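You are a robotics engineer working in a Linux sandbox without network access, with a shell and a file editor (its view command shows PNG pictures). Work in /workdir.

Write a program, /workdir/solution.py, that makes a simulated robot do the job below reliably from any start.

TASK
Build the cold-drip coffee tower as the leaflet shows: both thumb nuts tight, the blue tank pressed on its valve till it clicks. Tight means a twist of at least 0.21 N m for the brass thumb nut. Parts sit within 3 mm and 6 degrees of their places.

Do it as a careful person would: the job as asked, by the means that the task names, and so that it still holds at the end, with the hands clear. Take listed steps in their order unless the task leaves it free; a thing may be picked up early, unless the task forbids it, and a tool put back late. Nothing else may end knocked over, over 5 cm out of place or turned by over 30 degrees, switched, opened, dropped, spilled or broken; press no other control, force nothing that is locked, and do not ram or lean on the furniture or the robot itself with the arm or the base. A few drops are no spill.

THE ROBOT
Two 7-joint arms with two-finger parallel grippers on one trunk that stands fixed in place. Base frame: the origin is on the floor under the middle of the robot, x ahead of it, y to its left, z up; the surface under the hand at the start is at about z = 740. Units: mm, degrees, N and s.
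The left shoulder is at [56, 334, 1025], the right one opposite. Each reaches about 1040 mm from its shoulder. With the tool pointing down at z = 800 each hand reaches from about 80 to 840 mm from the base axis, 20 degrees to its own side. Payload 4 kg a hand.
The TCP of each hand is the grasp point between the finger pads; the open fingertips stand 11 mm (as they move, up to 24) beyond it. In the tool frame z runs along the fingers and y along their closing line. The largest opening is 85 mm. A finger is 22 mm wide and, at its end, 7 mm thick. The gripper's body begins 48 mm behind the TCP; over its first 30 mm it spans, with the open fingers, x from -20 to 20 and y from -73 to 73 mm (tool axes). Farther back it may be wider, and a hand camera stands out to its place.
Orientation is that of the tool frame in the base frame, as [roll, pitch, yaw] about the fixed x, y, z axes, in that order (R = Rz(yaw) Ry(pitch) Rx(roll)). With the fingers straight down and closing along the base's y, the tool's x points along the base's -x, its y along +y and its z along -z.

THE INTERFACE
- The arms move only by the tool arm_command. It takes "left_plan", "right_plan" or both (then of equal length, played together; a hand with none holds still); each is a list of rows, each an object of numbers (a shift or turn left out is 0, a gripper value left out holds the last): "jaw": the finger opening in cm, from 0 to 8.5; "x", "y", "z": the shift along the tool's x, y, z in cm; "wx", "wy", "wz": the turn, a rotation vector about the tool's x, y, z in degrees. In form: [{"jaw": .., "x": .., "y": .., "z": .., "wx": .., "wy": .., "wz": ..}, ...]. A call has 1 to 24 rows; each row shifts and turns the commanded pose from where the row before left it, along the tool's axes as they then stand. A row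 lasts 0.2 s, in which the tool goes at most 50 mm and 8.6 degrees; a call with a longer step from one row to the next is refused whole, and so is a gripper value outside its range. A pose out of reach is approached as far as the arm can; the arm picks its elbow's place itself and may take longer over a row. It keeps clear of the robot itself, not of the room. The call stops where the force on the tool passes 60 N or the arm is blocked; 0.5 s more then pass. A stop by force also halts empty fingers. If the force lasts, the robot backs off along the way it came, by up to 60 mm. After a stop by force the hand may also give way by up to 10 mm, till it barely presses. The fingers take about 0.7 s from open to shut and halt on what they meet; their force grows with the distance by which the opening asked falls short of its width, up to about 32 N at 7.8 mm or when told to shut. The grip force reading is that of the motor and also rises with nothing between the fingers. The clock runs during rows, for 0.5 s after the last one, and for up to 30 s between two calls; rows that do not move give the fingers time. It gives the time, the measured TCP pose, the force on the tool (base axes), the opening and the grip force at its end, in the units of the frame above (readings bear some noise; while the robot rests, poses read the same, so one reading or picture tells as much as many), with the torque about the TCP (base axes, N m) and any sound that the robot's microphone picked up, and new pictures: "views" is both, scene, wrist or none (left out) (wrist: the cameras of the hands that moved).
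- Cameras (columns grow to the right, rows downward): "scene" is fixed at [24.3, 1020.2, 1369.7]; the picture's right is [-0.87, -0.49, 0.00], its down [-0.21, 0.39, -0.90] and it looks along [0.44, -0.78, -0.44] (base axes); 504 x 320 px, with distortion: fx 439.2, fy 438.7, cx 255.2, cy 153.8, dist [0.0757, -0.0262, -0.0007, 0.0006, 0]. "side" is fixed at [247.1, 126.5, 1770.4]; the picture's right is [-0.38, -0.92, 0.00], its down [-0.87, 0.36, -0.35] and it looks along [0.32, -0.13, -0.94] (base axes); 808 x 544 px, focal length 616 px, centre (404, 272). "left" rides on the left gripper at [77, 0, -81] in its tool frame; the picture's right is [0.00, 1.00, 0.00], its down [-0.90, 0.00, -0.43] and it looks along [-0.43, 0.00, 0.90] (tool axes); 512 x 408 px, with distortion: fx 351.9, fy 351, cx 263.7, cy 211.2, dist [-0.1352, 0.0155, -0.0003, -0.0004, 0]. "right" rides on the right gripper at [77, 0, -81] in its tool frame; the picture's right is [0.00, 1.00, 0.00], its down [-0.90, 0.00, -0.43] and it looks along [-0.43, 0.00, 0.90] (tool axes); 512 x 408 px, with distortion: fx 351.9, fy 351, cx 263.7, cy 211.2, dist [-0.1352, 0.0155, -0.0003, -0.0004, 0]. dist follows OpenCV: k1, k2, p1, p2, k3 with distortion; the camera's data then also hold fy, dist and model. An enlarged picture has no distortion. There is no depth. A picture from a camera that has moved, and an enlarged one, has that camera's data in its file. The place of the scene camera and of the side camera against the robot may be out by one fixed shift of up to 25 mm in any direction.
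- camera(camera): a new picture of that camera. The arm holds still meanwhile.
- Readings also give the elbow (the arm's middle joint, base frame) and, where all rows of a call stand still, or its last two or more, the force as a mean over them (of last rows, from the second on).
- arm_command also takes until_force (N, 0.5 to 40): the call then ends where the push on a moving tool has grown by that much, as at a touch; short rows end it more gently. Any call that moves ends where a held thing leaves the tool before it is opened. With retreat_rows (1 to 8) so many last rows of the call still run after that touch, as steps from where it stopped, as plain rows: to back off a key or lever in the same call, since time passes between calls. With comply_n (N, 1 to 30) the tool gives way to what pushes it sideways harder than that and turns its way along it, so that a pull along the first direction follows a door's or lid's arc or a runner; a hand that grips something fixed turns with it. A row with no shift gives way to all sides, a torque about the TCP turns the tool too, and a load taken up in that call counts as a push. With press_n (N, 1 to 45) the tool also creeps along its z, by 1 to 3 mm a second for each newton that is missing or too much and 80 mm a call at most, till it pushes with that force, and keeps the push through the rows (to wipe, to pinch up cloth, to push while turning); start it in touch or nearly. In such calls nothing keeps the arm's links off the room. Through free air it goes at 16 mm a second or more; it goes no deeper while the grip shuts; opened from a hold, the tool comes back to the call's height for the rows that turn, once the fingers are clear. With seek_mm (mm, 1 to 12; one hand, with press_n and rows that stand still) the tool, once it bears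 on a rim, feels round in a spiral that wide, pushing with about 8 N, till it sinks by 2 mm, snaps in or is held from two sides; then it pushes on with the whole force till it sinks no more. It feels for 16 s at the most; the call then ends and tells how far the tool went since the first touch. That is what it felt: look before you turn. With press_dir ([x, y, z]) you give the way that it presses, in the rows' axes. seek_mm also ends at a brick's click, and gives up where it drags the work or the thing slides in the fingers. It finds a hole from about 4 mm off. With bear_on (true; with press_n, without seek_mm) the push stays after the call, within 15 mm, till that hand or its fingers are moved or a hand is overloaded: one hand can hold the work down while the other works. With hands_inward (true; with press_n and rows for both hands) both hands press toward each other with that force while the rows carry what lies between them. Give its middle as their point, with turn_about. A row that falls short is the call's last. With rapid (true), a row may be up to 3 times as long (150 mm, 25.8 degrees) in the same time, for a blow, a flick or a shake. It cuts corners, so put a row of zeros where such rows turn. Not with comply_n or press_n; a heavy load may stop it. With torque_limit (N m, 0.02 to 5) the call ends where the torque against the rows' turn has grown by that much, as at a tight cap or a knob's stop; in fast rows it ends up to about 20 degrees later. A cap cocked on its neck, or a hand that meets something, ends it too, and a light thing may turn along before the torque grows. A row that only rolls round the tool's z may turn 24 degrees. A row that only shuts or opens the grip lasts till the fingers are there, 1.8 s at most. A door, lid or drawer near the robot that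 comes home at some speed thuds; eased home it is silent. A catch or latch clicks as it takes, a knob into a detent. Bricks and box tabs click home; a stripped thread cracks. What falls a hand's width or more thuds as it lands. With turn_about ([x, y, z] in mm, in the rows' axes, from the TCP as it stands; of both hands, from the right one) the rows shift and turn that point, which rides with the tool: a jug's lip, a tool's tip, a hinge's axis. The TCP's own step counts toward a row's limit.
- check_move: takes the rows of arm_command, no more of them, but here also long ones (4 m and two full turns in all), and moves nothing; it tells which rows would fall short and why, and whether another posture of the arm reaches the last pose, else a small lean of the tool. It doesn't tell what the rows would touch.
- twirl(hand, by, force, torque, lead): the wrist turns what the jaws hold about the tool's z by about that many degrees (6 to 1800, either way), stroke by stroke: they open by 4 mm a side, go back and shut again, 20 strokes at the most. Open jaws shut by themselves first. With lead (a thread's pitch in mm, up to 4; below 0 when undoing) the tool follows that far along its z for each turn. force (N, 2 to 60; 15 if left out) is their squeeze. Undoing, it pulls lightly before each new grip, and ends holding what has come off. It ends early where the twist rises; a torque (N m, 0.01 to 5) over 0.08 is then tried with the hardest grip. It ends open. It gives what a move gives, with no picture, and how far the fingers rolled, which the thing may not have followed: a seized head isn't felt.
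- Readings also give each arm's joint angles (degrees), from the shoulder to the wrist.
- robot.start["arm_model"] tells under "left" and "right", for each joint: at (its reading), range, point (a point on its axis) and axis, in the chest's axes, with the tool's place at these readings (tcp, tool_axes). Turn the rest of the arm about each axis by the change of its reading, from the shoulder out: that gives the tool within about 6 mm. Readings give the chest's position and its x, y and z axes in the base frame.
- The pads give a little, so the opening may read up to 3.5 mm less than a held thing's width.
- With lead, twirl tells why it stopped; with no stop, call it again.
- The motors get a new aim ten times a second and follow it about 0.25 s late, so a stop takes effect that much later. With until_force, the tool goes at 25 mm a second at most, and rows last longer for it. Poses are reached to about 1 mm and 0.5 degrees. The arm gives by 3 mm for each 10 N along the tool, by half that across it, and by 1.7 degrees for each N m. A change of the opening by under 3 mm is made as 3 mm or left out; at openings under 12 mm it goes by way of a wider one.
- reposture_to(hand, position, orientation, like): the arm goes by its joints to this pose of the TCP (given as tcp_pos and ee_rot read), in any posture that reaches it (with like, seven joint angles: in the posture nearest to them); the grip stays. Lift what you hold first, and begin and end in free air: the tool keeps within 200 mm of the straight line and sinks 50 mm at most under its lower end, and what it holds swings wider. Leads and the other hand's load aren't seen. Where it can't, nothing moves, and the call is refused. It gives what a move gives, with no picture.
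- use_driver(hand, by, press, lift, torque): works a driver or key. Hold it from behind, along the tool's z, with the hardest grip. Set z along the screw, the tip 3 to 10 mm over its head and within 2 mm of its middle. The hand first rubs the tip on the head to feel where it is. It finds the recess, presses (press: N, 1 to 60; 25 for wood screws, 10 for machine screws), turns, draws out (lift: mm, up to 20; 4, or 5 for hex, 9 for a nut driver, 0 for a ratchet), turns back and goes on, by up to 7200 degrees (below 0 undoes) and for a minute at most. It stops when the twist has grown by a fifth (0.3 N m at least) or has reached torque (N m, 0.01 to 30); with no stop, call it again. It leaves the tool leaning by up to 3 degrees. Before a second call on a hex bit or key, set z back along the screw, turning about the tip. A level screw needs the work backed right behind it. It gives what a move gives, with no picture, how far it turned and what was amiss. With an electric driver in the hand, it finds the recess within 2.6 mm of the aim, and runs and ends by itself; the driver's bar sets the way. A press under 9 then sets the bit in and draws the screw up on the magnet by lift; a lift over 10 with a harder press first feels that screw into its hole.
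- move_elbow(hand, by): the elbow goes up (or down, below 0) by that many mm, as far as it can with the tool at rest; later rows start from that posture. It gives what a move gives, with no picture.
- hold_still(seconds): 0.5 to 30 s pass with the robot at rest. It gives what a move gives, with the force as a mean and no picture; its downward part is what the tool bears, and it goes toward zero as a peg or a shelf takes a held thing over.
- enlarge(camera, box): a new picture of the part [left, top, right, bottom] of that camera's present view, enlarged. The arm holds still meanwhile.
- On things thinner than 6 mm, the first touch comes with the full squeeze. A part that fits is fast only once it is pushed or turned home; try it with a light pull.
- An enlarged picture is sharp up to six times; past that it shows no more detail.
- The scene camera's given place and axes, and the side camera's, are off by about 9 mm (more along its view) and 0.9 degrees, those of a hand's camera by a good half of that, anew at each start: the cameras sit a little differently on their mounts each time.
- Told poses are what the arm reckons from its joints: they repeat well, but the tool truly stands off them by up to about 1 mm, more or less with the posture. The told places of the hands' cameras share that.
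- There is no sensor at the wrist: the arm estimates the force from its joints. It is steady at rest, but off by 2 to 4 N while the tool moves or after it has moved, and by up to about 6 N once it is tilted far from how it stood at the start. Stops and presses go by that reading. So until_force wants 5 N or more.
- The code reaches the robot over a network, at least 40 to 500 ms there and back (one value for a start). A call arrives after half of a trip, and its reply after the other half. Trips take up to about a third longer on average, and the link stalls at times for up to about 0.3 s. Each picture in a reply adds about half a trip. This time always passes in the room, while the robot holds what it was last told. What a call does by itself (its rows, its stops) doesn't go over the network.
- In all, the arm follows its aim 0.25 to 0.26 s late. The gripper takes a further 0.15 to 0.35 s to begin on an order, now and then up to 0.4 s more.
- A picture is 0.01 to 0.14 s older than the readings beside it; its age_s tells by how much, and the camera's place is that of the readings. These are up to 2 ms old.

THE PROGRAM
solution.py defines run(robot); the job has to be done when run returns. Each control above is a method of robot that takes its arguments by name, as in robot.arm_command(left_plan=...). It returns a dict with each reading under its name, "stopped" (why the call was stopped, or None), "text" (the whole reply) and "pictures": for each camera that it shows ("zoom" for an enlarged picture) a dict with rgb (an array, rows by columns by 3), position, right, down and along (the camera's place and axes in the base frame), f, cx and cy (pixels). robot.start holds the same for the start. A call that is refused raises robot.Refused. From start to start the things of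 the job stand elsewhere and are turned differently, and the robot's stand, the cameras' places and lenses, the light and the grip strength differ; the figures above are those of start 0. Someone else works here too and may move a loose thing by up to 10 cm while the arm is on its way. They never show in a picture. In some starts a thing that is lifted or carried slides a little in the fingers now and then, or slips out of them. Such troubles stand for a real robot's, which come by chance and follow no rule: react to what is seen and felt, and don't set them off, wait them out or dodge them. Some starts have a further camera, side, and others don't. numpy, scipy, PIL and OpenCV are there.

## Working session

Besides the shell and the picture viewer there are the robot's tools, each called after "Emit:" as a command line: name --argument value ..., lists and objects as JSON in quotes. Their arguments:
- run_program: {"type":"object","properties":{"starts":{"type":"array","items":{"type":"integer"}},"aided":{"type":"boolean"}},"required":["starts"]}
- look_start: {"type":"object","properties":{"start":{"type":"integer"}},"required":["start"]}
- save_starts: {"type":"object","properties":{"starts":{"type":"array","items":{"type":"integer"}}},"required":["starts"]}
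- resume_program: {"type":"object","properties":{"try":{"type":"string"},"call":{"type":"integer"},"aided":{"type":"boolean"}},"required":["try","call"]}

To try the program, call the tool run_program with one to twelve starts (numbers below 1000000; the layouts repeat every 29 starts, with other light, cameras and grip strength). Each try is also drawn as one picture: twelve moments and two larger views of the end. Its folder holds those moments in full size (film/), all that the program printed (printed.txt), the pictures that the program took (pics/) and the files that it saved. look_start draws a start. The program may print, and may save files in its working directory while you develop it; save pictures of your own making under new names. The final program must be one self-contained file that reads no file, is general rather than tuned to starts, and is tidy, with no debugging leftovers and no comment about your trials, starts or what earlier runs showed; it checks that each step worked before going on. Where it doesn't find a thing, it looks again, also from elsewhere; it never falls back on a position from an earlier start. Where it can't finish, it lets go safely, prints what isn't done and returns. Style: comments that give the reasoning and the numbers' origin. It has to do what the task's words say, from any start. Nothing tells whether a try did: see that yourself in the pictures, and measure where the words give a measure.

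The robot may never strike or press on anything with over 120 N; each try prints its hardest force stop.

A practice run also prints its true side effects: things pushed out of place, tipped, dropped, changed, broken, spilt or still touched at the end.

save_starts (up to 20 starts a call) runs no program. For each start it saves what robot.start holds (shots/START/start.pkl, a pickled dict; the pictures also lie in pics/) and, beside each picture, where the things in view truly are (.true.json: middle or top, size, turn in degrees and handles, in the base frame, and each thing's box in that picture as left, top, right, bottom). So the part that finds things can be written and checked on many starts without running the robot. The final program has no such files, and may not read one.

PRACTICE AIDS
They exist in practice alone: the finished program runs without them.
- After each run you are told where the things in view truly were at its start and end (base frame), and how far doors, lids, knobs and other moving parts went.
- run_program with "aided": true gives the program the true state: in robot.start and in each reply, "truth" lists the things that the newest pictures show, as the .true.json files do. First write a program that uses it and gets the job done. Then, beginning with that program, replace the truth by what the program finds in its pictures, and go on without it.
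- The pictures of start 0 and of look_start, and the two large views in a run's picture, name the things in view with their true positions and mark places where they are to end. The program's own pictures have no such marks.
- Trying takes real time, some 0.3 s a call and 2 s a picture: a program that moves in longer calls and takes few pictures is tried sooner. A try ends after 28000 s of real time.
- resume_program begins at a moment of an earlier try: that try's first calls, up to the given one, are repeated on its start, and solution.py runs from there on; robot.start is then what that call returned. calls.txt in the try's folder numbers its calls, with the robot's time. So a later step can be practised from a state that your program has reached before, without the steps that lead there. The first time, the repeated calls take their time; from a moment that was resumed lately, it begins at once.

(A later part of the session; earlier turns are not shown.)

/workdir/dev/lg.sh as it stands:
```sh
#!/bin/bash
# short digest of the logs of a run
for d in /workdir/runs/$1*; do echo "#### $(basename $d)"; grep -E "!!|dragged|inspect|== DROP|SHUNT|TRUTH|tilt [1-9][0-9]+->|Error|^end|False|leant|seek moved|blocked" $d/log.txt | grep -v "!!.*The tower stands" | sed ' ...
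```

Emit:
run_program --starts '[44,36,33,45]' --aided true

```text
start 44: the program ran to its end; ended at 3510 s after 1033 calls; force stops 0; side effects: none; picture: runs/029_start44/film.png
truly, at the start (base frame, mm): tower base middle [595.0, -107.0, 849.0], turned 85.0 degrees; clear carafe middle [739.0, -46.0, 770.0], turned -82.0 degrees; black funnel middle [443.0, 114.0, 748.0], turned 114.0 degrees; dark shelf board middle [594.0, 128.0, 746.0], turned -94.0 degrees; amber grounds cup middle [712.0, 64.0, 767.0], turned -84.0 degrees; mesh filter middle [521.0, 95.0, 761.0], turned 93.0 degrees; white drip spreader middle [742.0, 205.0, 747.0], turned 164.0 degrees; pale shelf board middle [455.0, -148.0, 746.0], turned 77.0 degrees; steel drip valve middle [750.0, -411.0, 761.0], turned -159.0 degrees; wooden tank lid middle [524.0, -319.0, 752.0], turned -135.0 degrees; brass thumb nut middle [708.0, -206.0, 747.0], turned -73.0 degrees; brass thumb nut middle [667.0, -435.0, 747.0], turned -98.0 degrees; blue water tank middle [538.0, -525.0, 773.0], turned 156.0 degrees
truly, at the end (base frame, mm): tower base middle [595.0, -107.0, 849.0], turned 85.0 degrees; clear carafe middle [596.0, -107.0, 792.0], turned -64.0 degrees; black funnel middle [596.0, -106.0, 822.0], turned 123.0 degrees; dark shelf board middle [595.0, -107.0, 858.0], turned 85.0 degrees; amber grounds cup middle [703.0, -133.0, 769.0], turned -14.0 degrees; mesh filter middle [705.0, -129.0, 752.0], turned 153.0 degrees; white drip spreader middle [742.0, 205.0, 747.0], turned 164.0 degrees; pale shelf board middle [455.0, -148.0, 746.0], turned 77.0 degrees; steel drip valve middle [750.0, -411.0, 761.0], turned -159.0 degrees; wooden tank lid middle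 [524.0, -319.0, 752.0], turned -135.0 degrees; brass thumb nut middle [708.0, -206.0, 747.0], turned -73.0 degrees; brass thumb nut middle [667.0, -435.0, 747.0], turned -98.0 degrees; blue water tank middle [538.0, -525.0, 773.0], turned 156.0 degrees
Looking again: the right arm stopped on its way: the held thing left the tool.
Looking again: the filter is not where it should be.
Starting afresh: the filter cannot be found.
Starting afresh: the filter cannot be found.
Starting afresh: the filter cannot be found.
Starting afresh: the filter cannot be found.
Not done: filter, spreader, pale board, nut, nut, valve, tank, lid.

start 36: the program ran to its end; ended at 6749 s after 2123 calls; force stops 0; side effects: none; picture: runs/029_start36/film.png
truly, at the start (base frame, mm): tower base middle [472.0, -130.0, 849.0], turned 3.0 degrees; clear carafe middle [571.0, -12.0, 770.0], turned -58.0 degrees; black funnel middle [468.0, 105.0, 748.0], turned -19.0 degrees; dark shelf board middle [712.0, -62.0, 746.0], turned 57.0 degrees; amber grounds cup middle [617.0, 88.0, 767.0], turned -118.0 degrees; mesh filter middle [469.0, 215.0, 761.0], turned -2.0 degrees; white drip spreader middle [498.0, 307.0, 747.0], turned -144.0 degrees; pale shelf board middle [500.0, -336.0, 746.0], turned 83.0 degrees; steel drip valve middle [713.0, -341.0, 761.0], turned -86.0 degrees; wooden tank lid middle [575.0, -521.0, 752.0], turned 107.0 degrees; brass thumb nut middle [375.0, -246.0, 747.0], turned -1.0 degrees; brass thumb nut middle [387.0, -308.0, 747.0], turned -94.0 degrees; blue water tank middle [632.0, -242.0, 773.0], turned 70.0 degrees
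truly, at the end (base frame, mm): tower base middle [472.0, -130.0, 849.0], turned 3.0 degrees; clear carafe middle [472.0, -131.0, 792.0], turned -52.0 degrees; black funnel middle [472.0, -131.0, 822.0], turned -31.0 degrees; dark shelf board middle [472.0, -130.0, 858.0], turned 3.0 degrees; amber grounds cup middle [562.0, 215.0, 766.0], turned -64.0 degrees; mesh filter middle [553.0, 211.0, 757.0], turned -180.0 degrees; white drip spreader middle [498.0, 307.0, 747.0], turned -144.0 degrees; pale shelf board middle [500.0, -336.0, 746.0], turned 83.0 degrees; steel drip valve middle [713.0, -341.0, 761.0], turned -86.0 degrees; wooden tank lid middle [575.0, -521.0, 752.0], turned 107.0 degrees; brass thumb nut middle [375.0, -246.0, 747.0], turned -1.0 degrees; brass thumb nut middle [387.0, -308.0, 747.0], turned -94.0 degrees; blue water tank middle [632.0, -242.0, 773.0], turned 70.0 degrees
Looking again: the carafe is not where it should be.
Looking again: the right arm stopped on its way: the held thing left the tool.
Looking again: the filter is not where it should be.
Starting afresh: the filter cannot be found.
Looking again: the hand met something on its way down to the filter.
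Looking again: the hand met something on its way down to the filter.
Starting afresh: the filter cannot be found.
Looking again: the hand met something on its way down to the filter.
Looking again: the hand met something on its way down to the filter.
Looking again: the hand met something on its way down to the filter.
Starting afresh: the filter cannot be found.
Starting afresh: the filter cannot be found.
Not done: filter, spreader, pale board, nut, nut, valve, tank, lid.

start 33: the program ran to its end; ended at 4654 s after 1519 calls; force stops 0; side effects: none; picture: runs/029_start33/film.png
truly, at the start (base frame, mm): tower base middle [520.0, -47.0, 849.0], turned -71.0 degrees; clear carafe middle [586.0, 114.0, 770.0], turned 2.0 degrees; black funnel middle [796.0, 382.0, 748.0], turned 123.0 degrees; dark shelf board middle [547.0, 285.0, 746.0], turned 66.0 degrees; amber grounds cup middle [703.0, 89.0, 767.0], turned -38.0 degrees; mesh filter middle [676.0, -52.0, 761.0], turned -156.0 degrees; white drip spreader middle [719.0, 200.0, 747.0], turned 30.0 degrees; pale shelf board middle [702.0, -317.0, 746.0], turned -94.0 degrees; steel drip valve middle [594.0, -344.0, 761.0], turned 45.0 degrees; wooden tank lid middle [460.0, -237.0, 752.0], turned -52.0 degrees; brass thumb nut middle [470.0, -346.0, 747.0], turned -7.0 degrees; brass thumb nut middle [421.0, -366.0, 747.0], turned -7.0 degrees; blue water tank middle [657.0, -169.0, 773.0], turned 172.0 degrees
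truly, at the end (base frame, mm): tower base middle [520.0, -47.0, 849.0], turned -71.0 degrees; clear carafe middle [520.0, -48.0, 792.0], turned 37.0 degrees; black funnel middle [520.0, -48.0, 822.0], turned 90.0 degrees; dark shelf board middle [521.0, -47.0, 858.0], turned 109.0 degrees; amber grounds cup middle [654.0, -31.0, 766.0], turned -144.0 degrees; mesh filter middle [650.0, -26.0, 757.0], turned -125.0 degrees; white drip spreader middle [719.0, 200.0, 747.0], turned 30.0 degrees; pale shelf board middle [702.0, -317.0, 746.0], turned -94.0 degrees; steel drip valve middle [594.0, -344.0, 761.0], turned 45.0 degrees; wooden tank lid middle [460.0, -237.0, 752.0], turned -52.0 degrees; brass thumb nut middle [470.0, -346.0, 747.0], turned -7.0 degrees; brass thumb nut middle [421.0, -366.0, 747.0], turned -7.0 degrees; blue water tank middle [657.0, -169.0, 773.0], turned 172.0 degrees
Looking again: the right arm stopped on its way up: the held thing left the tool.
Looking again: the dark board is not where it should be.
Looking again: the left arm stopped on its way: the held thing left the tool.
Looking again: the right arm stopped on its way: the held thing left the tool.
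Looking again: the filter is not where it should be.
Starting afresh: the filter cannot be found.
Starting afresh: the filter cannot be found.
Starting afresh: the filter cannot be found.
Starting afresh: the filter cannot be found.
Not done: filter, spreader, pale board, nut, nut, valve, tank, lid.

start 45: the program ran to its end; ended at 5084 s after 1557 calls; force stops 0; side effects: dt sieve on the floor; picture: runs/029_start45/film.png
truly, at the start (base frame, mm): tower base middle [412.0, -13.0, 849.0], turned 103.0 degrees; clear carafe middle [426.0, 211.0, 770.0], turned 149.0 degrees; black funnel middle [569.0, 443.0, 748.0], turned -15.0 degrees; dark shelf board middle [527.0, 237.0, 746.0], turned -84.0 degrees; amber grounds cup middle [632.0, 239.0, 767.0], turned -108.0 degrees; mesh filter middle [757.0, 452.0, 761.0], turned -90.0 degrees; white drip spreader middle [822.0, 275.0, 747.0], turned 61.0 degrees; pale shelf board middle [546.0, -93.0, 746.0], turned 97.0 degrees; steel drip valve middle [521.0, -335.0, 761.0], turned 13.0 degrees; wooden tank lid middle [638.0, 74.0, 752.0], turned 103.0 degrees; brass thumb nut middle [674.0, -130.0, 747.0], turned 73.0 degrees; brass thumb nut middle [594.0, -301.0, 747.0], turned 150.0 degrees; blue water tank middle [543.0, 85.0, 773.0], turned -22.0 degrees
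truly, at the end (base frame, mm): tower base middle [412.0, -13.0, 849.0], turned 103.0 degrees; clear carafe middle [413.0, -14.0, 792.0], turned 170.0 degrees; black funnel middle [413.0, -14.0, 822.0], turned -88.0 degrees; dark shelf board middle [412.0, -13.0, 858.0], turned 103.0 degrees; amber grounds cup middle [373.0, 421.0, 767.0], turned -163.0 degrees; mesh filter middle [72.0, 651.0, 21.0], turned -108.0 degrees; white drip spreader middle [822.0, 275.0, 747.0], turned 61.0 degrees; pale shelf board middle [546.0, -93.0, 746.0], turned 97.0 degrees; steel drip valve middle [521.0, -335.0, 761.0], turned 13.0 degrees; wooden tank lid middle [638.0, 74.0, 752.0], turned 103.0 degrees; brass thumb nut middle [674.0, -130.0, 747.0], turned 73.0 degrees; brass thumb nut middle [594.0, -301.0, 747.0], turned 150.0 degrees; blue water tank middle [517.0, 99.0, 773.0], turned -22.0 degrees
Looking again: the right arm stopped on its way up: the held thing left the tool.
Looking again: the left arm stopped on its way: the held thing left the tool.
Looking again: the left arm stopped on its way up: the held thing left the tool.
Looking again: the filter is not where it should be.
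Starting afresh: the filter cannot be found.
Starting afresh: the filter cannot be found.
Starting afresh: the filter cannot be found.
Starting afresh: the filter cannot be found.
Not done: filter, spreader, pale board, nut, nut, valve, tank, lid.
```

```bash
cd /workdir; dev/lg.sh 029 170
```

```text
#### 029_start33
== DROP carafe #96 row 3 at [586. 114. 68.]
 !! #96 the right arm stopped on its way up: the held thing left the tool.
 #152 inspect carafe at [612. 32. 740.] 10s m=1.06 tilt 90 low -0.3 err [-1.2 1.4 -0.7] tilt 90
 TRUTH odd {'carafe': [([620, 34, 769], 90)]}
 plan carafe at [592. 49.] left pitch 4 az 332->60 cost 11.9 RELAY [545. 94.] tilt 90->90
 #190 inspect carafe at [560. 120. 740.] 10s m=1.38 tilt 90 low -0.5 err [-1.3 1.1 -0.8] tilt 90
 plan carafe at [548. 92.] left pitch -44 az 60->-120 cost 13.7 RELAY [560. 120.] tilt 90->0
 #227 inspect carafe at [560. 120. 740.] 9s m=1.33 tilt 0 low -0.9 err [-0.9 0.8 -0.8] tilt 0
 !! #303 the dark board is not where it should be.
 #330 inspect dark board at [540. 376. 740.] 15s m=2.14 tilt 1 low -1.3 err [-0.2 1.6 -0.6] tilt 0 dyaw 0.4
== DROP dark board #348 row 4 at [564. 262. 81.]
 !! #348 the left arm stopped on its way: the held thing left the tool.
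 #375 inspect dark board at [560. 289. 740.] 16s m=2.24 tilt 1 low -0.9 err [-1. 1.4 -0.4] tilt 0 dyaw 0.4
== DROP filter #445 row 0 at [644. -54. 113.]
 !! #445 the right arm stopped on its way: the held thing left the tool.
 #472 inspect filter at [662. -48. 740.] 7s m=1.08 tilt 0 low 0.2 err [0.4 0.6 0.3] tilt 0
 !! #499 the filter is not where it should be.
 #553 inspect filter at [521. -46. 740.] 25s m=0.36 tilt 101 low 15.1 err [-154.9 -43.1 12.2] tilt 115
 #562 inspect filter at [664. -44. 740.] 7s m=0.35 tilt 110 low -0.5 err [-3.1 -0.8 -4.8] tilt 115
 #569 inspect filter at [ 368. -156. 740.] 7s m=0.18 tilt 109 low -0.2 err [-301.3 -135.7 -4.8] tilt 115
 #579 inspect filter at [521. -46. 846.] 26s m=0.38 tilt 42 low 101.2 err [-125.1 -22.6 111.6] tilt 115
 #588 inspect filter at [ 368. -324. 740.] 7s m=0.39 tilt 109 low -1.3 err [-293. -293.5 -5.9] tilt 115
 #597 inspect filter at [372. -32. 740.] 8s m=0.20 tilt 106 low 0.6 err [-282.3 1.9 -4.4] tilt 115
 #604 inspect filter at [563. -46. 846.] 26s m=0.30 tilt 108 low 103.6 err [-90.2 -4.4 98.7] tilt 115
 #611 inspect filter at [542. -10. 846.] 24s m=0.29 tilt 109 low 103.9 err [-95.2 7.8 99.3] tilt 115
 #621 inspect filter at [500. -10. 846.] 25s m=0.25 tilt 140 low 114.3 err [-158.7 38.9 116.4] tilt 115
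 #628 inspect filter at [479. -46. 846.] 27s m=0.25 tilt 58 low 117.5 err [-170. -5.3 126.6] tilt 115
 #635 inspect filter at [500. -83. 846.] 27s m=0.40 tilt 109 low 102.8 err [-162.4 -75.3 98.2] tilt 115
 #642 inspect filter at [542. -83. 846.] 26s m=0.31 tilt 109 low 104.9 err [-122.5 -30. 100.4] tilt 115
 #651 inspect filter at [ 296. -232. 740.] 8s m=0.20 tilt 1 low -0.9 err [-353. -215.6 3.4] tilt 115
 #659 inspect filter at [364. 148. 740.] 8s m=0.17 tilt 177 low -1 err [-286. 175.1 2.8] tilt 115
 #666 inspect filter at [ 296. -168. 740.] 8s m=0.19 tilt 109 low -1 err [-333.9 -145.1 -5.6] tilt 115
 TRUTH odd {'cup': [([654, -31, 766], 90)], 'filter': [([650, -26, 757], 115)]}
 #719 inspect filter at [664. -44. 740.] 8s m=0.32 tilt 109 low -1.2 err [-3.3 -0.9 -5.7] tilt 115
 #726 inspect filter at [ 368. -152. 740.] 8s m=0.18 tilt 177 low -0.6 err [-274.8 -125.8 3.1] tilt 115
 #733 inspect filter at [522. -46. 846.] 25s m=0.37 tilt 111 low 104.8 err [-117.9 -13.5 100.7] tilt 115
 #740 inspect filter at [ 368. -324. 740.] 7s m=0.39 tilt 109 low -1.2 err [-292.9 -288. -5.9] tilt 115
 #747 inspect filter at [372. -32. 740.] 7s m=0.29 tilt 108 low 0 err [-285.9 3.2 -4.9] tilt 115
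 #754 inspect filter at [564. -46. 846.] 24s m=0.33 tilt 139 low 115.3 err [-108.5 -31.7 117.3] tilt 115
 #761 inspect filter at [543. -10. 846.] 25s m=0.31 tilt 97 low 106 err [-97.2 8.9 104.6] tilt 115
 #768 inspect filter at [501. -10. 846.] 24s m=0.28 tilt 118 low 111.1 err [-129.3 -6.8 108.9] tilt 115
 #775 inspect filter at [480. -46. 846.] 26s m=0.24 tilt 58 low 116.5 err [-170.1 -3.1 125.5] tilt 115
 #782 inspect filter at [501. -82. 846.] 26s m=0.38 tilt 109 low 103.6 err [-162.4 -74.7 98.9] tilt 115
 #789 inspect filter at [543. -82. 846.] 25s m=0.29 tilt 110 low 104.5 err [-122.7 -30.3 100.3] tilt 115
 #796 inspect filter at [ 296. -228. 740.] 8s m=0.19 tilt 106 low -0.2 err [-350.5 -187.1 -5. ] tilt 115
 #804 inspect filter at [364. 148. 740.] 7s m=0.17 tilt 105 low -0.6 err [-304.7 189. -4.9] tilt 115
 TRUTH odd {'cup': [([654, -31, 766], 90)], 'filter': [([650, -26, 757], 115)]}
 !! #804 Starting afresh: the filter cannot be found.
 #861 inspect filter at [664. -44. 740.] 8s m=0.35 tilt 109 low -0.8 err [-3.4 -0.7 -5.4] tilt 115
 #868 inspect filter at [ 368. -324. 740.] 8s m=0.29 tilt 109 low -1.7 err [-292.7 -287.1 -6.2] tilt 115
 #875 inspect filter at [ 368. -152. 740.] 7s m=0.18 tilt 10 low 1.4 err [-299.3 -138.8 8.1] tilt 115
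 #882 inspect filter at [372. -32. 740.] 9s m=0.17 tilt 15 low 0.1 err [-280.7 1.5 7.9] tilt 115
 #891 inspect filter at [ 296. -228. 740.] 8s m=0.19 tilt 106 low -0.9 err [-352.4 -187.3 -5.5] tilt 115
 #899 inspect filter at [364. 148. 740.] 8s m=0.16 tilt 178 low 1 err [-285.3 174.7 4.7] tilt 115
 TRUTH odd {'cup': [([654, -31, 766], 90)], 'filter': [([650, -26, 757], 115)]}
 #950 inspect filter at [664. -44. 740.] 8s m=0.32 tilt 105 low 0.7 err [ 1.7 1.8 -3.9] tilt 115
 #957 inspect filter at [ 372. -324. 740.] 8s m=0.25 tilt 12 low 0.7 err [-293.3 -285.2 7.8] tilt 115
 #964 inspect filter at [521. -46. 846.] 27s m=0.41 tilt 111 low 104.7 err [-117.8 -13.7 100.8] tilt 115
 #971 inspect filter at [ 368. -156. 740.] 8s m=0.17 tilt 176 low 0.2 err [-283.3 -131.7 4. ] tilt 115
 #978 inspect filter at [372. -32. 740.] 8s m=0.28 tilt 108 low -0.3 err [-286.1 2.2 -5. ] tilt 115
 #988 inspect filter at [563. -46. 846.] 28s m=0.37 tilt 139 low 125.7 err [-103.5 -11. 127.6] tilt 115
 #995 inspect filter at [542. -10. 846.] 29s m=0.27 tilt 108 low 104 err [-94.7 5.7 99.2] tilt 115
 #1002 inspect filter at [500. -10. 846.] 29s m=0.25 tilt 139 low 114.9 err [-158.8 38.6 116.9] tilt 115
 #1009 inspect filter at [479. -46. 846.] 29s m=0.34 tilt 61 low 123.4 err [-166.6 -22.7 132.1] tilt 115
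 #1016 inspect filter at [500. -83. 846.] 29s m=0.38 tilt 109 low 103.8 err [-162.8 -72.8 99.2] tilt 115
 #1023 inspect filter at [542. -83. 846.] 28s m=0.35 tilt 110 low 104.8 err [-122.7 -29.6 100.6] tilt 115
 #1033 inspect filter at [ 296. -228. 740.] 8s m=0.22 tilt 105 low 0 err [-353.5 -199.2 -4.4] tilt 115
 #1041 inspect filter at [364. 148. 740.] 9s m=0.19 tilt 178 low -0 err [-285.9 175. 3.6] tilt 115
 TRUTH odd {'cup': [([654, -31, 766], 90)], 'filter': [([650, -26, 757], 115)]}
 !! #1041 Starting afresh: the filter cannot be found.
 #1098 inspect filter at [664. -44. 740.] 9s m=0.37 tilt 111 low -0.1 err [-2.9 -0.7 -4. ] tilt 115
 #1105 inspect filter at [ 368. -152. 740.] 9s m=0.18 tilt 176 low -0.4 err [-274.8 -126.5 3.4] tilt 115
 #1115 inspect filter at [ 368. -324. 740.] 9s m=0.22 tilt 108 low -0.5 err [-294.3 -321.1 -5.3] tilt 115
 #1122 inspect filter at [372. -32. 740.] 8s m=0.27 tilt 107 low -0.2 err [-285.8 2.7 -5.2] tilt 115
 #1129 inspect filter at [ 296. -228. 740.] 8s m=0.23 tilt 106 low -0.9 err [-351.1 -187. -5.5] tilt 115
 #1137 inspect filter at [368. 148. 740.] 9s m=0.17 tilt 2 low 0.1 err [-300.5 179.3 4.6] tilt 115
 #1144 inspect filter at [ 288. -164. 740.] 9s m=0.30 tilt 109 low -0.8 err [-372.4 -139.9 -5.5] tilt 115
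 TRUTH odd {'cup': [([654, -31, 766], 90)], 'filter': [([650, -26, 757], 115)]}
 #1197 inspect filter at [664. -48. 740.] 9s m=0.34 tilt 109 low -0.5 err [-3.4 -0.7 -4.9] tilt 115
 #1204 inspect filter at [ 368. -152. 740.] 8s m=0.18 tilt 104 low -0.2 err [-305.3 -130.3 -4.1] tilt 115
 #1211 inspect filter at [522. -47. 846.] 29s m=0.37 tilt 42 low 101.6 err [-124.6 -22.5 112. ] tilt 115
 #1218 inspect filter at [ 368. -324. 740.] 8s m=0.33 tilt 108 low -1.5 err [-292.3 -287.9 -6.4] tilt 115
 #1225 inspect filter at [ 296. -228. 740.] 9s m=0.17 tilt 106 low -0.5 err [-352.7 -187.1 -5.1] tilt 115
 #1232 inspect filter at [564. -47. 846.] 29s m=0.36 tilt 139 low 116.1 err [-107.6 -34.1 118.1] tilt 115
 #1239 inspect filter at [543. -10. 846.] 27s m=0.30 tilt 99 low 106.4 err [-98.1 9.7 104.4] tilt 115
 #1246 inspect filter at [501. -10. 846.] 27s m=0.28 tilt 121 low 101.9 err [-129.4 -11.4 100.4] tilt 115
 #1253 inspect filter at [480. -47. 846.] 26s m=0.26 tilt 179 low 124.4 err [-159.7 -5.8 128. ] tilt 115
 #1260 inspect filter at [501. -83. 846.] 27s m=0.41 tilt 109 low 103.8 err [-162.5 -75. 99.2] tilt 115
 #1267 inspect filter at [543. -83. 846.] 28s m=0.22 tilt 179 low 105.4 err [-123. -40.4 109. ] tilt 115
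 #1274 inspect filter at [ 292. -164. 740.] 8s m=0.18 tilt 13 low -0.5 err [-337.2 -162.5 7. ] tilt 115
 #1283 inspect filter at [368. 148. 740.] 8s m=0.17 tilt 178 low -0.2 err [-284.1 175.8 3.4] tilt 115
 TRUTH odd {'cup': [([654, -31, 766], 90)], 'filter': [([650, -26, 757], 115)]}
 !! #1283 Starting afresh: the filter cannot be found.
 #1340 inspect filter at [664. -48. 740.] 9s m=0.38 tilt 107 low 1.9 err [ 1.5 1.8 -3.3] tilt 115
 #1347 inspect filter at [ 368. -152. 740.] 8s m=0.18 tilt 179 low -0.1 err [-282.9 -124.4 3.5] tilt 115
 #1357 inspect filter at [ 368. -324. 740.] 8s m=0.31 tilt 109 low -1.6 err [-292.8 -287.2 -6.2] tilt 115
 #1364 inspect filter at [ 296. -228. 740.] 7s m=0.19 tilt 106 low 0.2 err [-352.3 -186.7 -4.5] tilt 115
 #1372 inspect filter at [368. 148. 740.] 7s m=0.16 tilt 176 low -0.5 err [-284. 174.5 3.4] tilt 115
 #1379 inspect filter at [ 292. -164. 740.] 7s m=0.22 tilt 109 low -1 err [-370.6 -140.1 -5.6] tilt 115
 TRUTH odd {'cup': [([654, -31, 766], 90)], 'filter': [([650, -26, 757], 115)]}
 #1432 inspect filter at [664. -44. 740.] 8s m=0.35 tilt 109 low -0.5 err [-3.2 -1.1 -5.1] tilt 115
 #1439 inspect filter at [ 368. -152. 740.] 8s m=0.18 tilt 109 low -0.5 err [-301.7 -132.8 -5. ] tilt 115
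 #1446 inspect filter at [521. -46. 846.] 26s m=0.39 tilt 41 low 101.8 err [-124.8 -22.7 112.2] tilt 115
 #1453 inspect filter at [ 368. -324. 740.] 8s m=0.27 tilt 105 low 0.1 err [-291.6 -293.5 -4.3] tilt 115
 #1460 inspect filter at [372. -36. 740.] 8s m=0.20 tilt 105 low -1 err [-292.9 -1.3 -5.2] tilt 115
 #1467 inspect filter at [563. -46. 846.] 26s m=0.29 tilt 179 low 117 err [-98.7 -6.9 120.6] tilt 115
 #1474 inspect filter at [542. -10. 846.] 25s m=0.28 tilt 109 low 104.6 err [-95.3 8.1 99.9] tilt 115
 #1481 inspect filter at [500. -10. 846.] 26s m=0.28 tilt 118 low 102.8 err [-127.3 -11.4 100.6] tilt 115
 #1488 inspect filter at [479. -46. 846.] 28s m=0.27 tilt 141 low 137.1 err [-178. -4.5 139.5] tilt 115
 #1495 inspect filter at [500. -83. 846.] 28s m=0.33 tilt 109 low 105.3 err [-166.4 -65.2 100.6] tilt 115
 #1502 inspect filter at [542. -83. 846.] 27s m=0.27 tilt 119 low 100.3 err [-122.8 -28.5 98.3] tilt 115
 #1509 inspect filter at [ 296. -228. 740.] 8s m=0.19 tilt 104 low -0.9 err [-353. -198.7 -5.1] tilt 115
 #1517 inspect filter at [368. 148. 740.] 8s m=0.16 tilt 14 low -0.5 err [-299.1 185.5 7.2] tilt 115
 TRUTH odd {'cup': [([654, -31, 766], 90)], 'filter': [([650, -26, 757], 115)]}
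 !! #1517 Starting afresh: the filter cannot be found.
 !! #1519 Not done: filter, spreader, pale board, nut, nut, valve, tank, lid.
end 1519 4653.5 {'cup': [([654, -31, 766], 90)], 'filter': [([650, -26, 757], 115)]}
#### 029_start36
 !! #86 the carafe is not where it should be.
 #113 inspect carafe at [663. 19. 740.] 9s m=1.74 tilt 0 low -0.1 err [ 0.5 -1.1 -0.1] tilt 0
== DROP dark board #185 row 0 at [711. -60. 129.]
 !! #185 the right arm stopped on its way: the held thing left the tool.
 #214 inspect dark board at [716. -62. 740.] 19s m=2.14 tilt 1 low -0.6 err [0.1 0.8 0.2] tilt 0 dyaw 0.2
 !! #305 the filter is not where it should be.
 #358 inspect filter at [ 473. -131. 740.] 25s m=0.27 tilt 116 low 22.7 err [-121.4 -256.1 13. ] tilt 0
 #365 inspect filter at [596. 132. 740.] 7s m=0.59 tilt 13 low 0.7 err [2.2 1.2 1.3] tilt 0
 #373 inspect filter at [ 324. -336. 740.] 8s m=0.21 tilt 105 low 0.4 err [-283.7 -470.2 -11.1] tilt 0
 #380 inspect filter at [ 473. -131. 846.] 26s m=0.34 tilt 119 low 103.6 err [-121.8 -249.1 94.6] tilt 0
 #387 inspect filter at [ 296. -252. 740.] 8s m=0.20 tilt 177 low 0.5 err [-310.4 -406.3 -2.7] tilt 0
 #395 inspect filter at [280. 4. 740.] 8s m=0.21 tilt 106 low 0.9 err [-328. -113.6 -10.8] tilt 0
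 #403 inspect filter at [ 515. -131. 846.] 26s m=0.22 tilt 138 low 117 err [-103.8 -285.1 111.9] tilt 0
 #410 inspect filter at [494. -95. 846.] 25s m=0.32 tilt 106 low 105 err [-116.6 -238.2 93.1] tilt 0
 #417 inspect filter at [452. -95. 846.] 25s m=0.33 tilt 108 low 106.9 err [-124.4 -248.9 94.9] tilt 0
 #424 inspect filter at [ 431. -131. 846.] 25s m=0.28 tilt 108 low 105.6 err [-137.8 -244.2 93.8] tilt 0
 #431 inspect filter at [ 452. -168. 846.] 25s m=0.30 tilt 108 low 104.9 err [-128.7 -300.5 93.1] tilt 0
 #438 inspect filter at [ 494. -168. 846.] 26s m=0.28 tilt 107 low 105.1 err [-119.9 -280.4 93. ] tilt 0
 #446 inspect filter at [284. 176. 740.] 8s m=0.18 tilt 178 low 0.1 err [-319.5 29. -3.2] tilt 0
 #453 inspect filter at [320. 96. 740.] 8s m=0.18 tilt 103 low -0.5 err [-285.8 -41. -11.2] tilt 0
 #462 inspect filter at [ 288. -420. 740.] 7s m=0.23 tilt 178 low 0.5 err [-297.9 -575.2 -2.8] tilt 0
 #469 inspect filter at [ 280. -164. 740.] 7s m=0.20 tilt 109 low -0.7 err [-336. -285.6 -12.2] tilt 0
 TRUTH odd {'filter': [([593, 130, 764], 0)]}
 #523 inspect filter at [592. 128. 740.] 8s m=0.54 tilt 12 low 0.9 err [0.7 2.2 1.1] tilt 0
 #530 inspect filter at [ 324. -336. 740.] 8s m=0.22 tilt 106 low 0.8 err [-256.5 -467.2 -11.2] tilt 0
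 #539 inspect filter at [ 472. -129. 846.] 27s m=0.34 tilt 108 low 105 err [-117.5 -249.1 93. ] tilt 0
 #546 inspect filter at [ 296. -252. 740.] 8s m=0.22 tilt 106 low -0.5 err [-285.1 -375.6 -12.3] tilt 0
 #554 inspect filter at [280. 4. 740.] 8s m=0.22 tilt 107 low 0.4 err [-326.4 -109.2 -11.7] tilt 0
 #561 inspect filter at [ 514. -129. 846.] 27s m=0.26 tilt 142 low 129.9 err [-104.9 -283.3 125.4] tilt 0
 #568 inspect filter at [493. -93. 846.] 27s m=0.28 tilt 105 low 105.6 err [-125.7 -238.5 94. ] tilt 0
 #575 inspect filter at [451. -93. 846.] 28s m=0.34 tilt 116 low 109.8 err [-119.2 -247.3 100.1] tilt 0
 #582 inspect filter at [ 430. -129. 846.] 25s m=0.29 tilt 145 low 122 err [-132.4 -284.4 117.8] tilt 0
 #589 inspect filter at [ 451. -166. 846.] 26s m=0.32 tilt 108 low 105 err [-128.5 -300.8 93.1] tilt 0
 #596 inspect filter at [ 493. -166. 846.] 27s m=0.29 tilt 96 low 102.1 err [-117.5 -297.4 94. ] tilt 0
 #604 inspect filter at [284. 176. 740.] 7s m=0.23 tilt 103 low -0.5 err [-302. 67.6 -11.2] tilt 0
 #611 inspect filter at [324. 96. 740.] 7s m=0.21 tilt 110 low 0 err [-272.7 -28.5 -11.2] tilt 0
 #618 inspect filter at [ 288. -420. 740.] 7s m=0.23 tilt 107 low 0 err [-286.9 -546. -12. ] tilt 0
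 TRUTH odd {'filter': [([593, 130, 764], 0)]}
 !! #618 Starting afresh: the filter cannot be found.
 #676 inspect filter at [596. 128. 740.] 7s m=0.72 tilt 1 low 3.1 err [-0.2 -0.7 0.5] tilt 0
 #683 inspect filter at [ 324. -336. 740.] 7s m=0.22 tilt 105 low -0.9 err [-284.6 -462.4 -12.2] tilt 0
< truncated lines 162-353 >
...t [ 354. -149. 740.] 8s m=0.23 tilt 106 low -0.6 err [-342. -40. -0.2] tilt 107
 #727 inspect filter at [ 704. -136. 740.] 8s m=0.30 tilt 175 low -0.8 err [-5.8 -9. 8.1] tilt 107
 #734 inspect filter at [304. 200. 740.] 9s m=0.15 tilt 179 low -0.3 err [-395.2 316.9 8.3] tilt 107
 #741 inspect filter at [284. 4. 740.] 8s m=0.15 tilt 107 low -0.5 err [-414.2 137. -0.6] tilt 107
 #748 inspect filter at [ 296. -252. 740.] 8s m=0.29 tilt 106 low 0.1 err [-417.5 -109.7 0.3] tilt 107
 TRUTH odd {'cup': [([703, -133, 769], 177)], 'filter': [([705, -129, 752], 107)]}
 #777 inspect filter at [ 354. -149. 740.] 8s m=0.25 tilt 107 low 0.5 err [-342.6 -40.2 0.4] tilt 107
 #784 inspect filter at [ 704. -132. 740.] 8s m=0.27 tilt 11 low -1 err [ 0.3 6.9 10.8] tilt 107
 #791 inspect filter at [300. 200. 740.] 8s m=0.18 tilt 14 low -0.6 err [-409.6 311.1 11.9] tilt 107
 #800 inspect filter at [ 597. -106. 846.] 28s m=0.36 tilt 105 low 103.4 err [-102. 14. 104.1] tilt 107
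 #808 inspect filter at [284. 4. 740.] 8s m=0.16 tilt 107 low -0.6 err [-409.5 142.8 -0.6] tilt 107
 #816 inspect filter at [ 296. -252. 740.] 8s m=0.29 tilt 105 low 0 err [-417.7 -109.3 0.5] tilt 107
 #823 inspect filter at [ 639. -106. 846.] 28s m=0.28 tilt 9 low 105.5 err [-55.7 39.8 117.1] tilt 107
 #830 inspect filter at [618. -70. 846.] 29s m=0.28 tilt 112 low 102.3 err [-83.1 36.6 103.6] tilt 107
 #837 inspect filter at [576. -70. 846.] 29s m=0.35 tilt 100 low 103.4 err [-120.5 33.5 105.9] tilt 107
 #844 inspect filter at [ 555. -106. 846.] 28s m=0.28 tilt 137 low 125 err [-138. 43.5 131.6] tilt 107
 #854 inspect filter at [ 576. -143. 846.] 28s m=0.25 tilt 116 low 104.6 err [-103.2 13.2 107. ] tilt 107
 #861 inspect filter at [ 618. -143. 846.] 29s m=0.28 tilt 115 low 112.4 err [-100.3 12. 114.5] tilt 107
 TRUTH odd {'cup': [([703, -133, 769], 177)], 'filter': [([705, -129, 752], 107)]}
 !! #861 Starting afresh: the filter cannot be found.
 #893 inspect filter at [ 354. -151. 740.] 9s m=0.21 tilt 107 low -0.1 err [-342.2 -34.6 -0.1] tilt 107
 #900 inspect filter at [ 704. -136. 740.] 9s m=0.29 tilt 178 low 0.1 err [-5.9 -8.1 8.8] tilt 107
 #907 inspect filter at [304. 200. 740.] 9s m=0.16 tilt 108 low -0.7 err [-419.2 348.6 -0.6] tilt 107
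 #914 inspect filter at [288. 4. 740.] 9s m=0.16 tilt 15 low -0.6 err [-441. 147.1 12.2] tilt 107
 #921 inspect filter at [ 296. -256. 740.] 8s m=0.40 tilt 105 low 0.5 err [-408. -111.4 1.1] tilt 107
 TRUTH odd {'cup': [([703, -133, 769], 177)], 'filter': [([705, -129, 752], 107)]}
 #950 inspect filter at [ 355. -149. 740.] 9s m=0.24 tilt 105 low -0.7 err [-342.1 -38.3 -0.1] tilt 107
 #957 inspect filter at [ 704. -132. 740.] 8s m=0.26 tilt 12 low 0 err [11.6 -2.1 12.3] tilt 107
 #964 inspect filter at [304. 200. 740.] 9s m=0.24 tilt 103 low -1 err [-392.5 316.8 0.2] tilt 107
 #973 inspect filter at [ 597. -106. 846.] 32s m=0.35 tilt 104 low 103.1 err [-101.8 14. 104.2] tilt 107
 #981 inspect filter at [284. 4. 740.] 9s m=0.19 tilt 111 low -0.3 err [-402.6 155. 0.5] tilt 107
 #989 inspect filter at [ 296. -244. 740.] 8s m=0.31 tilt 105 low 0.1 err [-414.8 -100. 0.5] tilt 107
 #996 inspect filter at [ 639. -106. 846.] 30s m=0.32 tilt 99 low 120.7 err [-59.6 35.1 123.5] tilt 107
 #1003 inspect filter at [618. -70. 846.] 30s m=0.26 tilt 118 low 132.9 err [-77.1 40.7 135.8] tilt 107
 #1010 inspect filter at [576. -70. 846.] 29s m=0.25 tilt 107 low 105.2 err [-128.5 40.2 105.2] tilt 107
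 #1017 inspect filter at [ 555. -106. 846.] 31s m=0.28 tilt 140 low 132 err [-122.1 4.7 139.1] tilt 107
 #1024 inspect filter at [ 576. -143. 846.] 29s m=0.34 tilt 121 low 115.9 err [-118.4 9.8 119.4] tilt 107
 #1031 inspect filter at [ 618. -143. 846.] 28s m=0.26 tilt 117 low 112 err [-100.2 12. 114.4] tilt 107
 TRUTH odd {'cup': [([703, -133, 769], 177)], 'filter': [([705, -129, 752], 107)]}
 !! #1031 Starting afresh: the filter cannot be found.
 !! #1033 Not done: filter, spreader, pale board, nut, nut, valve, tank, lid.
end 1033 3510.4 {'cup': [([703, -133, 769], 177)], 'filter': [([705, -129, 752], 107)]}
#### 029_start45
 #91 inspect tank at [518. 99. 740.] 5s m=1.66 tilt 0 low -0.1 err [ 0.4 -1.3 -0.1] tilt 0
== DROP carafe #106 row 3 at [424. 211. 69.]
 !! #106 the right arm stopped on its way up: the held thing left the tool.
 #160 inspect carafe at [377. 162. 740.] 10s m=1.63 tilt 90 low 0.1 err [ 0.8 -1.3 -0.2] tilt 90
 TRUTH odd {'carafe': [([368, 163, 769], 90)]}
 plan carafe at [392. 181.] left pitch -44 az 220->-120 cost 15.5 RELAY [440. 180.] tilt 90->0
 #203 inspect carafe at [440. 180. 740.] 9s m=1.52 tilt 0 low -0.1 err [ 0.4 -1. -0.1] tilt 0
== DROP funnel #245 row 4 at [562. 297. 79.]
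 !! #245 the left arm stopped on its way: the held thing left the tool.
 #272 inspect funnel at [571. 339. 740.] 6s m=2.07 tilt 4 low 0.2 err [ 0.7 -1.5 0. ] tilt 5
 TRUTH odd {'funnel': [([569, 340, 750], 5)]}
== DROP filter #373 row 4 at [758. 450. 80.]
 !! #373 the left arm stopped on its way up: the held thing left the tool.
 #402 inspect filter at [755. 455. 740.] 7s m=1.18 tilt 1 low -0.3 err [ 0.4 -0.7 -0.2] tilt 0
 !! #426 the filter is not where it should be.
 #479 inspect filter at [414. -14. 740.] 26s m=0.31 tilt 108 low -0.4 err [ 331. -678.4 730.7] tilt 0
 #486 inspect filter at [280. -4. 740.] 7s m=0.22 tilt 108 low -0.2 err [ 204.2 -653.3 731. ] tilt 0
 #495 inspect filter at [272. 108. 740.] 7s m=0.19 tilt 107 low 0.3 err [ 196. -546. 731.2] tilt 0
 #502 inspect filter at [413. -14. 846.] 25s m=0.33 tilt 104 low 105.3 err [ 358.4 -655. 837.1] tilt 0
 #510 inspect filter at [364. 396. 740.] 7s m=0.29 tilt 108 low 0.4 err [ 302.9 -234.1 731.6] tilt 0
 #517 inspect filter at [ 320. -300. 740.] 7s m=0.34 tilt 108 low -0.5 err [ 233.2 -934.7 730.7] tilt 0
 #526 inspect filter at [455. -14. 846.] 26s m=0.40 tilt 62 low 120.2 err [ 381.1 -646.7 864.7] tilt 0
 #535 inspect filter at [434. 23. 846.] 27s m=0.41 tilt 108 low 109.9 err [ 388.1 -639. 841. ] tilt 0
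 #545 inspect filter at [392. 23. 846.] 27s m=0.46 tilt 82 low 106.8 err [ 340.3 -606.5 846.2] tilt 0
 #552 inspect filter at [371. -14. 846.] 24s m=0.36 tilt 107 low 104.9 err [ 313.5 -655.4 835.7] tilt 0
 #559 inspect filter at [392. -50. 846.] 25s m=0.26 tilt 179 low 106 err [ 336.6 -693.4 845.6] tilt 0
 #566 inspect filter at [434. -50. 846.] 26s m=0.23 tilt 58 low 108.5 err [ 363.3 -709.2 853.6] tilt 0
 #574 inspect filter at [604. 616. 740.] 8s m=0.07 tilt 13 low -0.5 err [539.4 -34.1 742.8] tilt 0
 #586 inspect filter at [292. 176. 740.] 8s m=0.21 tilt 3 low -0.7 err [ 241.7 -500.6 740.1] tilt 0
 #594 inspect filter at [316. 236. 740.] 8s m=0.21 tilt 106 low -0.8 err [ 221.5 -397.4 730.5] tilt 0
 #648 inspect filter at [ 320. -124. 740.] 8s m=0.28 tilt 108 low -0.9 err [ 226.1 -749.8 730.2] tilt 0
 #656 inspect filter at [372. 408. 740.] 8s m=0.34 tilt 180 low -0.5 err [ 292. -223.4 739.1] tilt 0
 #663 inspect filter at [413. -14. 846.] 27s m=0.32 tilt 115 low 101.5 err [ 349.7 -665.4 834.5] tilt 0
 #671 inspect filter at [316. 232. 740.] 7s m=0.18 tilt 107 low -0.2 err [ 236.1 -438.8 730.7] tilt 0
 #681 inspect filter at [276. 0. 740.] 8s m=0.23 tilt 103 low -0.9 err [ 197.8 -658.5 731.6] tilt 0
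 #688 inspect filter at [455. -14. 846.] 27s m=0.37 tilt 128 low 112.5 err [ 391.8 -637.8 848.5] tilt 0
 #697 inspect filter at [434. 23. 846.] 26s m=0.30 tilt 108 low 105.4 err [ 384. -628.9 836.6] tilt 0
 #707 inspect filter at [392. 23. 846.] 24s m=0.32 tilt 59 low 125.1 err [ 314.4 -643.4 870.1] tilt 0
 #715 inspect filter at [371. -14. 846.] 24s m=0.25 tilt 117 low 105 err [ 301.7 -678. 838.6] tilt 0
 #722 inspect filter at [392. -50. 846.] 25s m=0.28 tilt 118 low 104 err [ 332.1 -670.9 837.8] tilt 0
 #729 inspect filter at [434. -50. 846.] 24s m=0.27 tilt 58 low 108.8 err [ 360.9 -699.9 853.8] tilt 0
 #738 inspect filter at [ 320. -296. 740.] 7s m=0.28 tilt 102 low -0.4 err [ 235.2 -936.3 732.5] tilt 0
 #746 inspect filter at [288. 172. 740.] 7s m=0.19 tilt 12 low -0.6 err [ 223.9 -455.2 742.6] tilt 0
 #754 inspect filter at [600. 616. 740.] 8s m=0.06 tilt 105 low -0.1 err [534.3 -24.7 731.4] tilt 0
 !! #754 Starting afresh: the filter cannot be found.
 #811 inspect filter at [ 676. -164. 740.] 26s m=0.24 tilt 12 low 0.8 err [ 597.5 -793.8 744.1] tilt 0
 #818 inspect filter at [372. 408. 740.] 8s m=0.30 tilt 110 low -0.4 err [ 301.4 -234.7 731.2] tilt 0
 #825 inspect filter at [316. 232. 740.] 8s m=0.19 tilt 107 low -0.1 err [ 227.6 -394.4 730.8] tilt 0
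 #832 inspect filter at [604. 620. 740.] 8s m=0.09 tilt 12 low -0.4 err [543.6 -20. 742.8] tilt 0
 #840 inspect filter at [276. 0. 740.] 8s m=0.15 tilt 107 low 0.2 err [ 214. -659. 731.1] tilt 0
 #852 inspect filter at [288. 168. 740.] 9s m=0.17 tilt 177 low -0.5 err [ 193.2 -473.8 739.2] tilt 0
 #859 inspect filter at [ 320. -300. 740.] 8s m=0.31 tilt 105 low -0.9 err [ 234.6 -945.7 730.8] tilt 0
 #909 inspect filter at [ 672. -164. 740.] 27s m=0.24 tilt 13 low 0.1 err [ 599.5 -791.7 743.6] tilt 0
 #916 inspect filter at [368. 408. 740.] 8s m=0.33 tilt 109 low -0.5 err [ 301.8 -234.7 730.9] tilt 0
 #924 inspect filter at [413. -14. 846.] 28s m=0.34 tilt 107 low 104.5 err [ 350.6 -668. 835.5] tilt 0
 #932 inspect filter at [316. 256. 740.] 8s m=0.24 tilt 107 low -0.1 err [ 227.8 -392.8 730.7] tilt 0
 #944 inspect filter at [288. 168. 740.] 8s m=0.19 tilt 108 low -0.6 err [ 217.4 -501.8 730.5] tilt 0
 #951 inspect filter at [455. -14. 846.] 29s m=0.32 tilt 61 low 114.6 err [ 383.9 -646.4 859.2] tilt 0
 #963 inspect filter at [434. 22. 846.] 30s m=0.33 tilt 108 low 104.8 err [ 383.6 -628.1 836. ] tilt 0
 #971 inspect filter at [392. 22. 846.] 30s m=0.26 tilt 82 low 139.4 err [ 333.8 -609.9 879. ] tilt 0
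 #978 inspect filter at [371. -14. 846.] 28s m=0.27 tilt 117 low 107.1 err [ 303.7 -680.9 840.7] tilt 0
 #985 inspect filter at [392. -50. 846.] 29s m=0.28 tilt 107 low 105.2 err [ 317.2 -698.5 836.2] tilt 0
 #992 inspect filter at [434. -50. 846.] 28s m=0.21 tilt 109 low 104.6 err [ 339.7 -684.4 835.9] tilt 0
 #1002 inspect filter at [ 320. -296. 740.] 9s m=0.28 tilt 108 low -0.4 err [ 233.4 -941.7 730.9] tilt 0
 #1009 inspect filter at [600. 616. 740.] 9s m=0.08 tilt 177 low -0.3 err [532.1 -25.4 739.5] tilt 0
 #1019 inspect filter at [276. 0. 740.] 8s m=0.23 tilt 105 low -0.6 err [ 198.3 -656.9 730.8] tilt 0
 #1026 inspect filter at [ 276. -208. 740.] 9s m=0.17 tilt 177 low 0.3 err [ 202.1 -847.2 740.1] tilt 0
 !! #1026 Starting afresh: the filter cannot be found.
 #1085 inspect filter at [ 320. -124. 740.] 8s m=0.25 tilt 108 low -1.4 err [ 242.3 -750.3 729.7] tilt 0
 #1093 inspect filter at [372. 408. 740.] 9s m=0.32 tilt 179 low -0.5 err [ 292. -223.5 739.1] tilt 0
 #1100 inspect filter at [312. 236. 740.] 9s m=0.18 tilt 12 low 0 err [ 220.7 -413.2 743.2] tilt 0
 #1107 inspect filter at [288. 172. 740.] 9s m=0.21 tilt 107 low -0.8 err [ 218. -458. 730.1] tilt 0
 #1114 inspect filter at [604. 616. 740.] 9s m=0.09 tilt 12 low -0 err [543.4 -19.4 743.2] tilt 0
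 #1122 inspect filter at [276. 0. 740.] 9s m=0.20 tilt 103 low -0.1 err [ 198.6 -656.6 732.1] tilt 0
 #1129 inspect filter at [ 320. -300. 740.] 10s m=0.25 tilt 109 low -1.4 err [ 233.9 -934.4 730.1] tilt 0
 #1182 inspect filter at [372. 404. 740.] 8s m=0.30 tilt 108 low -0.2 err [ 302.1 -234.6 731. ] tilt 0
 #1189 inspect filter at [316. 256. 740.] 8s m=0.25 tilt 107 low -0.8 err [ 224.8 -371. 730.2] tilt 0
 #1197 inspect filter at [413. -14. 846.] 29s m=0.30 tilt 105 low 104.4 err [ 329.7 -666.1 835.9] tilt 0
 #1206 inspect filter at [276. 0. 740.] 9s m=0.22 tilt 104 low -0.5 err [ 196.3 -656.4 731.3] tilt 0
 #1212 inspect filter at [604. 620. 740.] 9s m=0.07 tilt 10 low -0.1 err [541.4 -21.2 742.5] tilt 0
 #1219 inspect filter at [455. -14. 846.] 27s m=0.36 tilt 139 low 129.9 err [ 368. -646.5 867.8] tilt 0
 #1228 inspect filter at [434. 22. 846.] 28s m=0.31 tilt 108 low 105.8 err [ 384.2 -628.9 837. ] tilt 0
 #1238 inspect filter at [392. 22. 846.] 27s m=0.27 tilt 80 low 138.5 err [ 334.1 -610.2 878.5] tilt 0
 #1245 inspect filter at [371. -14. 846.] 27s m=0.23 tilt 176 low 105.3 err [ 313.9 -654.9 845.1] tilt 0
 #1252 inspect filter at [392. -51. 846.] 28s m=0.29 tilt 107 low 105.1 err [ 316.8 -693.3 836.1] tilt 0
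 #1262 inspect filter at [434. -51. 846.] 29s m=0.22 tilt 108 low 106.5 err [ 344.7 -676.4 837.6] tilt 0
 #1271 inspect filter at [288. 168. 740.] 8s m=0.21 tilt 106 low 0.5 err [ 218.1 -503.1 731.7] tilt 0
 #1278 inspect filter at [ 320. -300. 740.] 8s m=0.24 tilt 13 low -0.5 err [ 234.5 -947.4 742.8] tilt 0
 #1285 inspect filter at [ 316. -180. 740.] 8s m=0.15 tilt 178 low 0.9 err [ 240.2 -831.8 740.6] tilt 0
 !! #1285 Starting afresh: the filter cannot be found.
 #1343 inspect filter at [ 676. -164. 740.] 26s m=0.25 tilt 14 low -0.4 err [ 599. -792.3 743.2] tilt 0
 #1350 inspect filter at [372. 408. 740.] 8s m=0.33 tilt 110 low -0.5 err [ 301.1 -234.8 731.2] tilt 0
 #1357 inspect filter at [316. 256. 740.] 9s m=0.23 tilt 107 low 0.2 err [ 229.9 -390.3 731.1] tilt 0
 #1367 inspect filter at [276. 0. 740.] 8s m=0.18 tilt 108 low 0.6 err [ 202.7 -656.3 731.6] tilt 0
 #1375 inspect filter at [288. 172. 740.] 8s m=0.22 tilt 108 low -0.9 err [ 218. -457.7 730.2] tilt 0
 #1382 inspect filter at [600. 616. 740.] 8s m=0.07 tilt 13 low -0.3 err [526.9 -25.7 743.3] tilt 0
 #1389 inspect filter at [ 320. -296. 740.] 8s m=0.37 tilt 107 low -0.4 err [ 226.6 -929.3 730.6] tilt 0
 #1397 inspect filter at [ 292. -208. 740.] 7s m=0.15 tilt 9 low 0.8 err [ 211. -860.3 743.5] tilt 0
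 #1454 inspect filter at [280. 4. 740.] 8s m=0.16 tilt 105 low -0.1 err [ 216.4 -637.1 731.4] tilt 0
 #1461 inspect filter at [368. 408. 740.] 8s m=0.33 tilt 11 low 0.1 err [ 302.3 -222.3 743.2] tilt 0
 #1469 inspect filter at [413. -14. 846.] 26s m=0.29 tilt 178 low 124.7 err [ 315.7 -651. 864.3] tilt 0
 #1477 inspect filter at [316. 232. 740.] 7s m=0.21 tilt 105 low -1.2 err [ 227.6 -438. 730.4] tilt 0
 #1489 inspect filter at [288. 172. 740.] 9s m=0.21 tilt 106 low -0.9 err [ 218.7 -456.4 730.4] tilt 0
 #1496 inspect filter at [455. -14. 846.] 27s m=0.40 tilt 139 low 129.7 err [ 368.2 -647.8 867.5] tilt 0
 #1508 inspect filter at [434. 22. 846.] 28s m=0.36 tilt 109 low 103.2 err [ 381.5 -621.8 834.5] tilt 0
 #1516 inspect filter at [392. 22. 846.] 28s m=0.28 tilt 60 low 119.4 err [ 312.3 -645.3 864.2] tilt 0
 #1523 inspect filter at [371. -14. 846.] 28s m=0.35 tilt 108 low 105.7 err [ 286.7 -677.1 836.7] tilt 0
 #1530 inspect filter at [392. -50. 846.] 28s m=0.24 tilt 60 low 131.2 err [ 305.2 -716.2 876. ] tilt 0
 #1540 inspect filter at [434. -50. 846.] 27s m=0.20 tilt 106 low 105.5 err [ 339.9 -685.8 836.7] tilt 0
 #1548 inspect filter at [600. 620. 740.] 8s m=0.06 tilt 11 low 0.6 err [533.5 -29.7 743.7] tilt 0
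 #1555 inspect filter at [ 320. -296. 740.] 8s m=0.34 tilt 108 low -0.1 err [ 233.4 -928.8 731.1] tilt 0
 !! #1555 Starting afresh: the filter cannot be found.
 !! #1557 Not done: filter, spreader, pale board, nut, nut, valve, tank, lid.
end 1557 5084.3 {}
```

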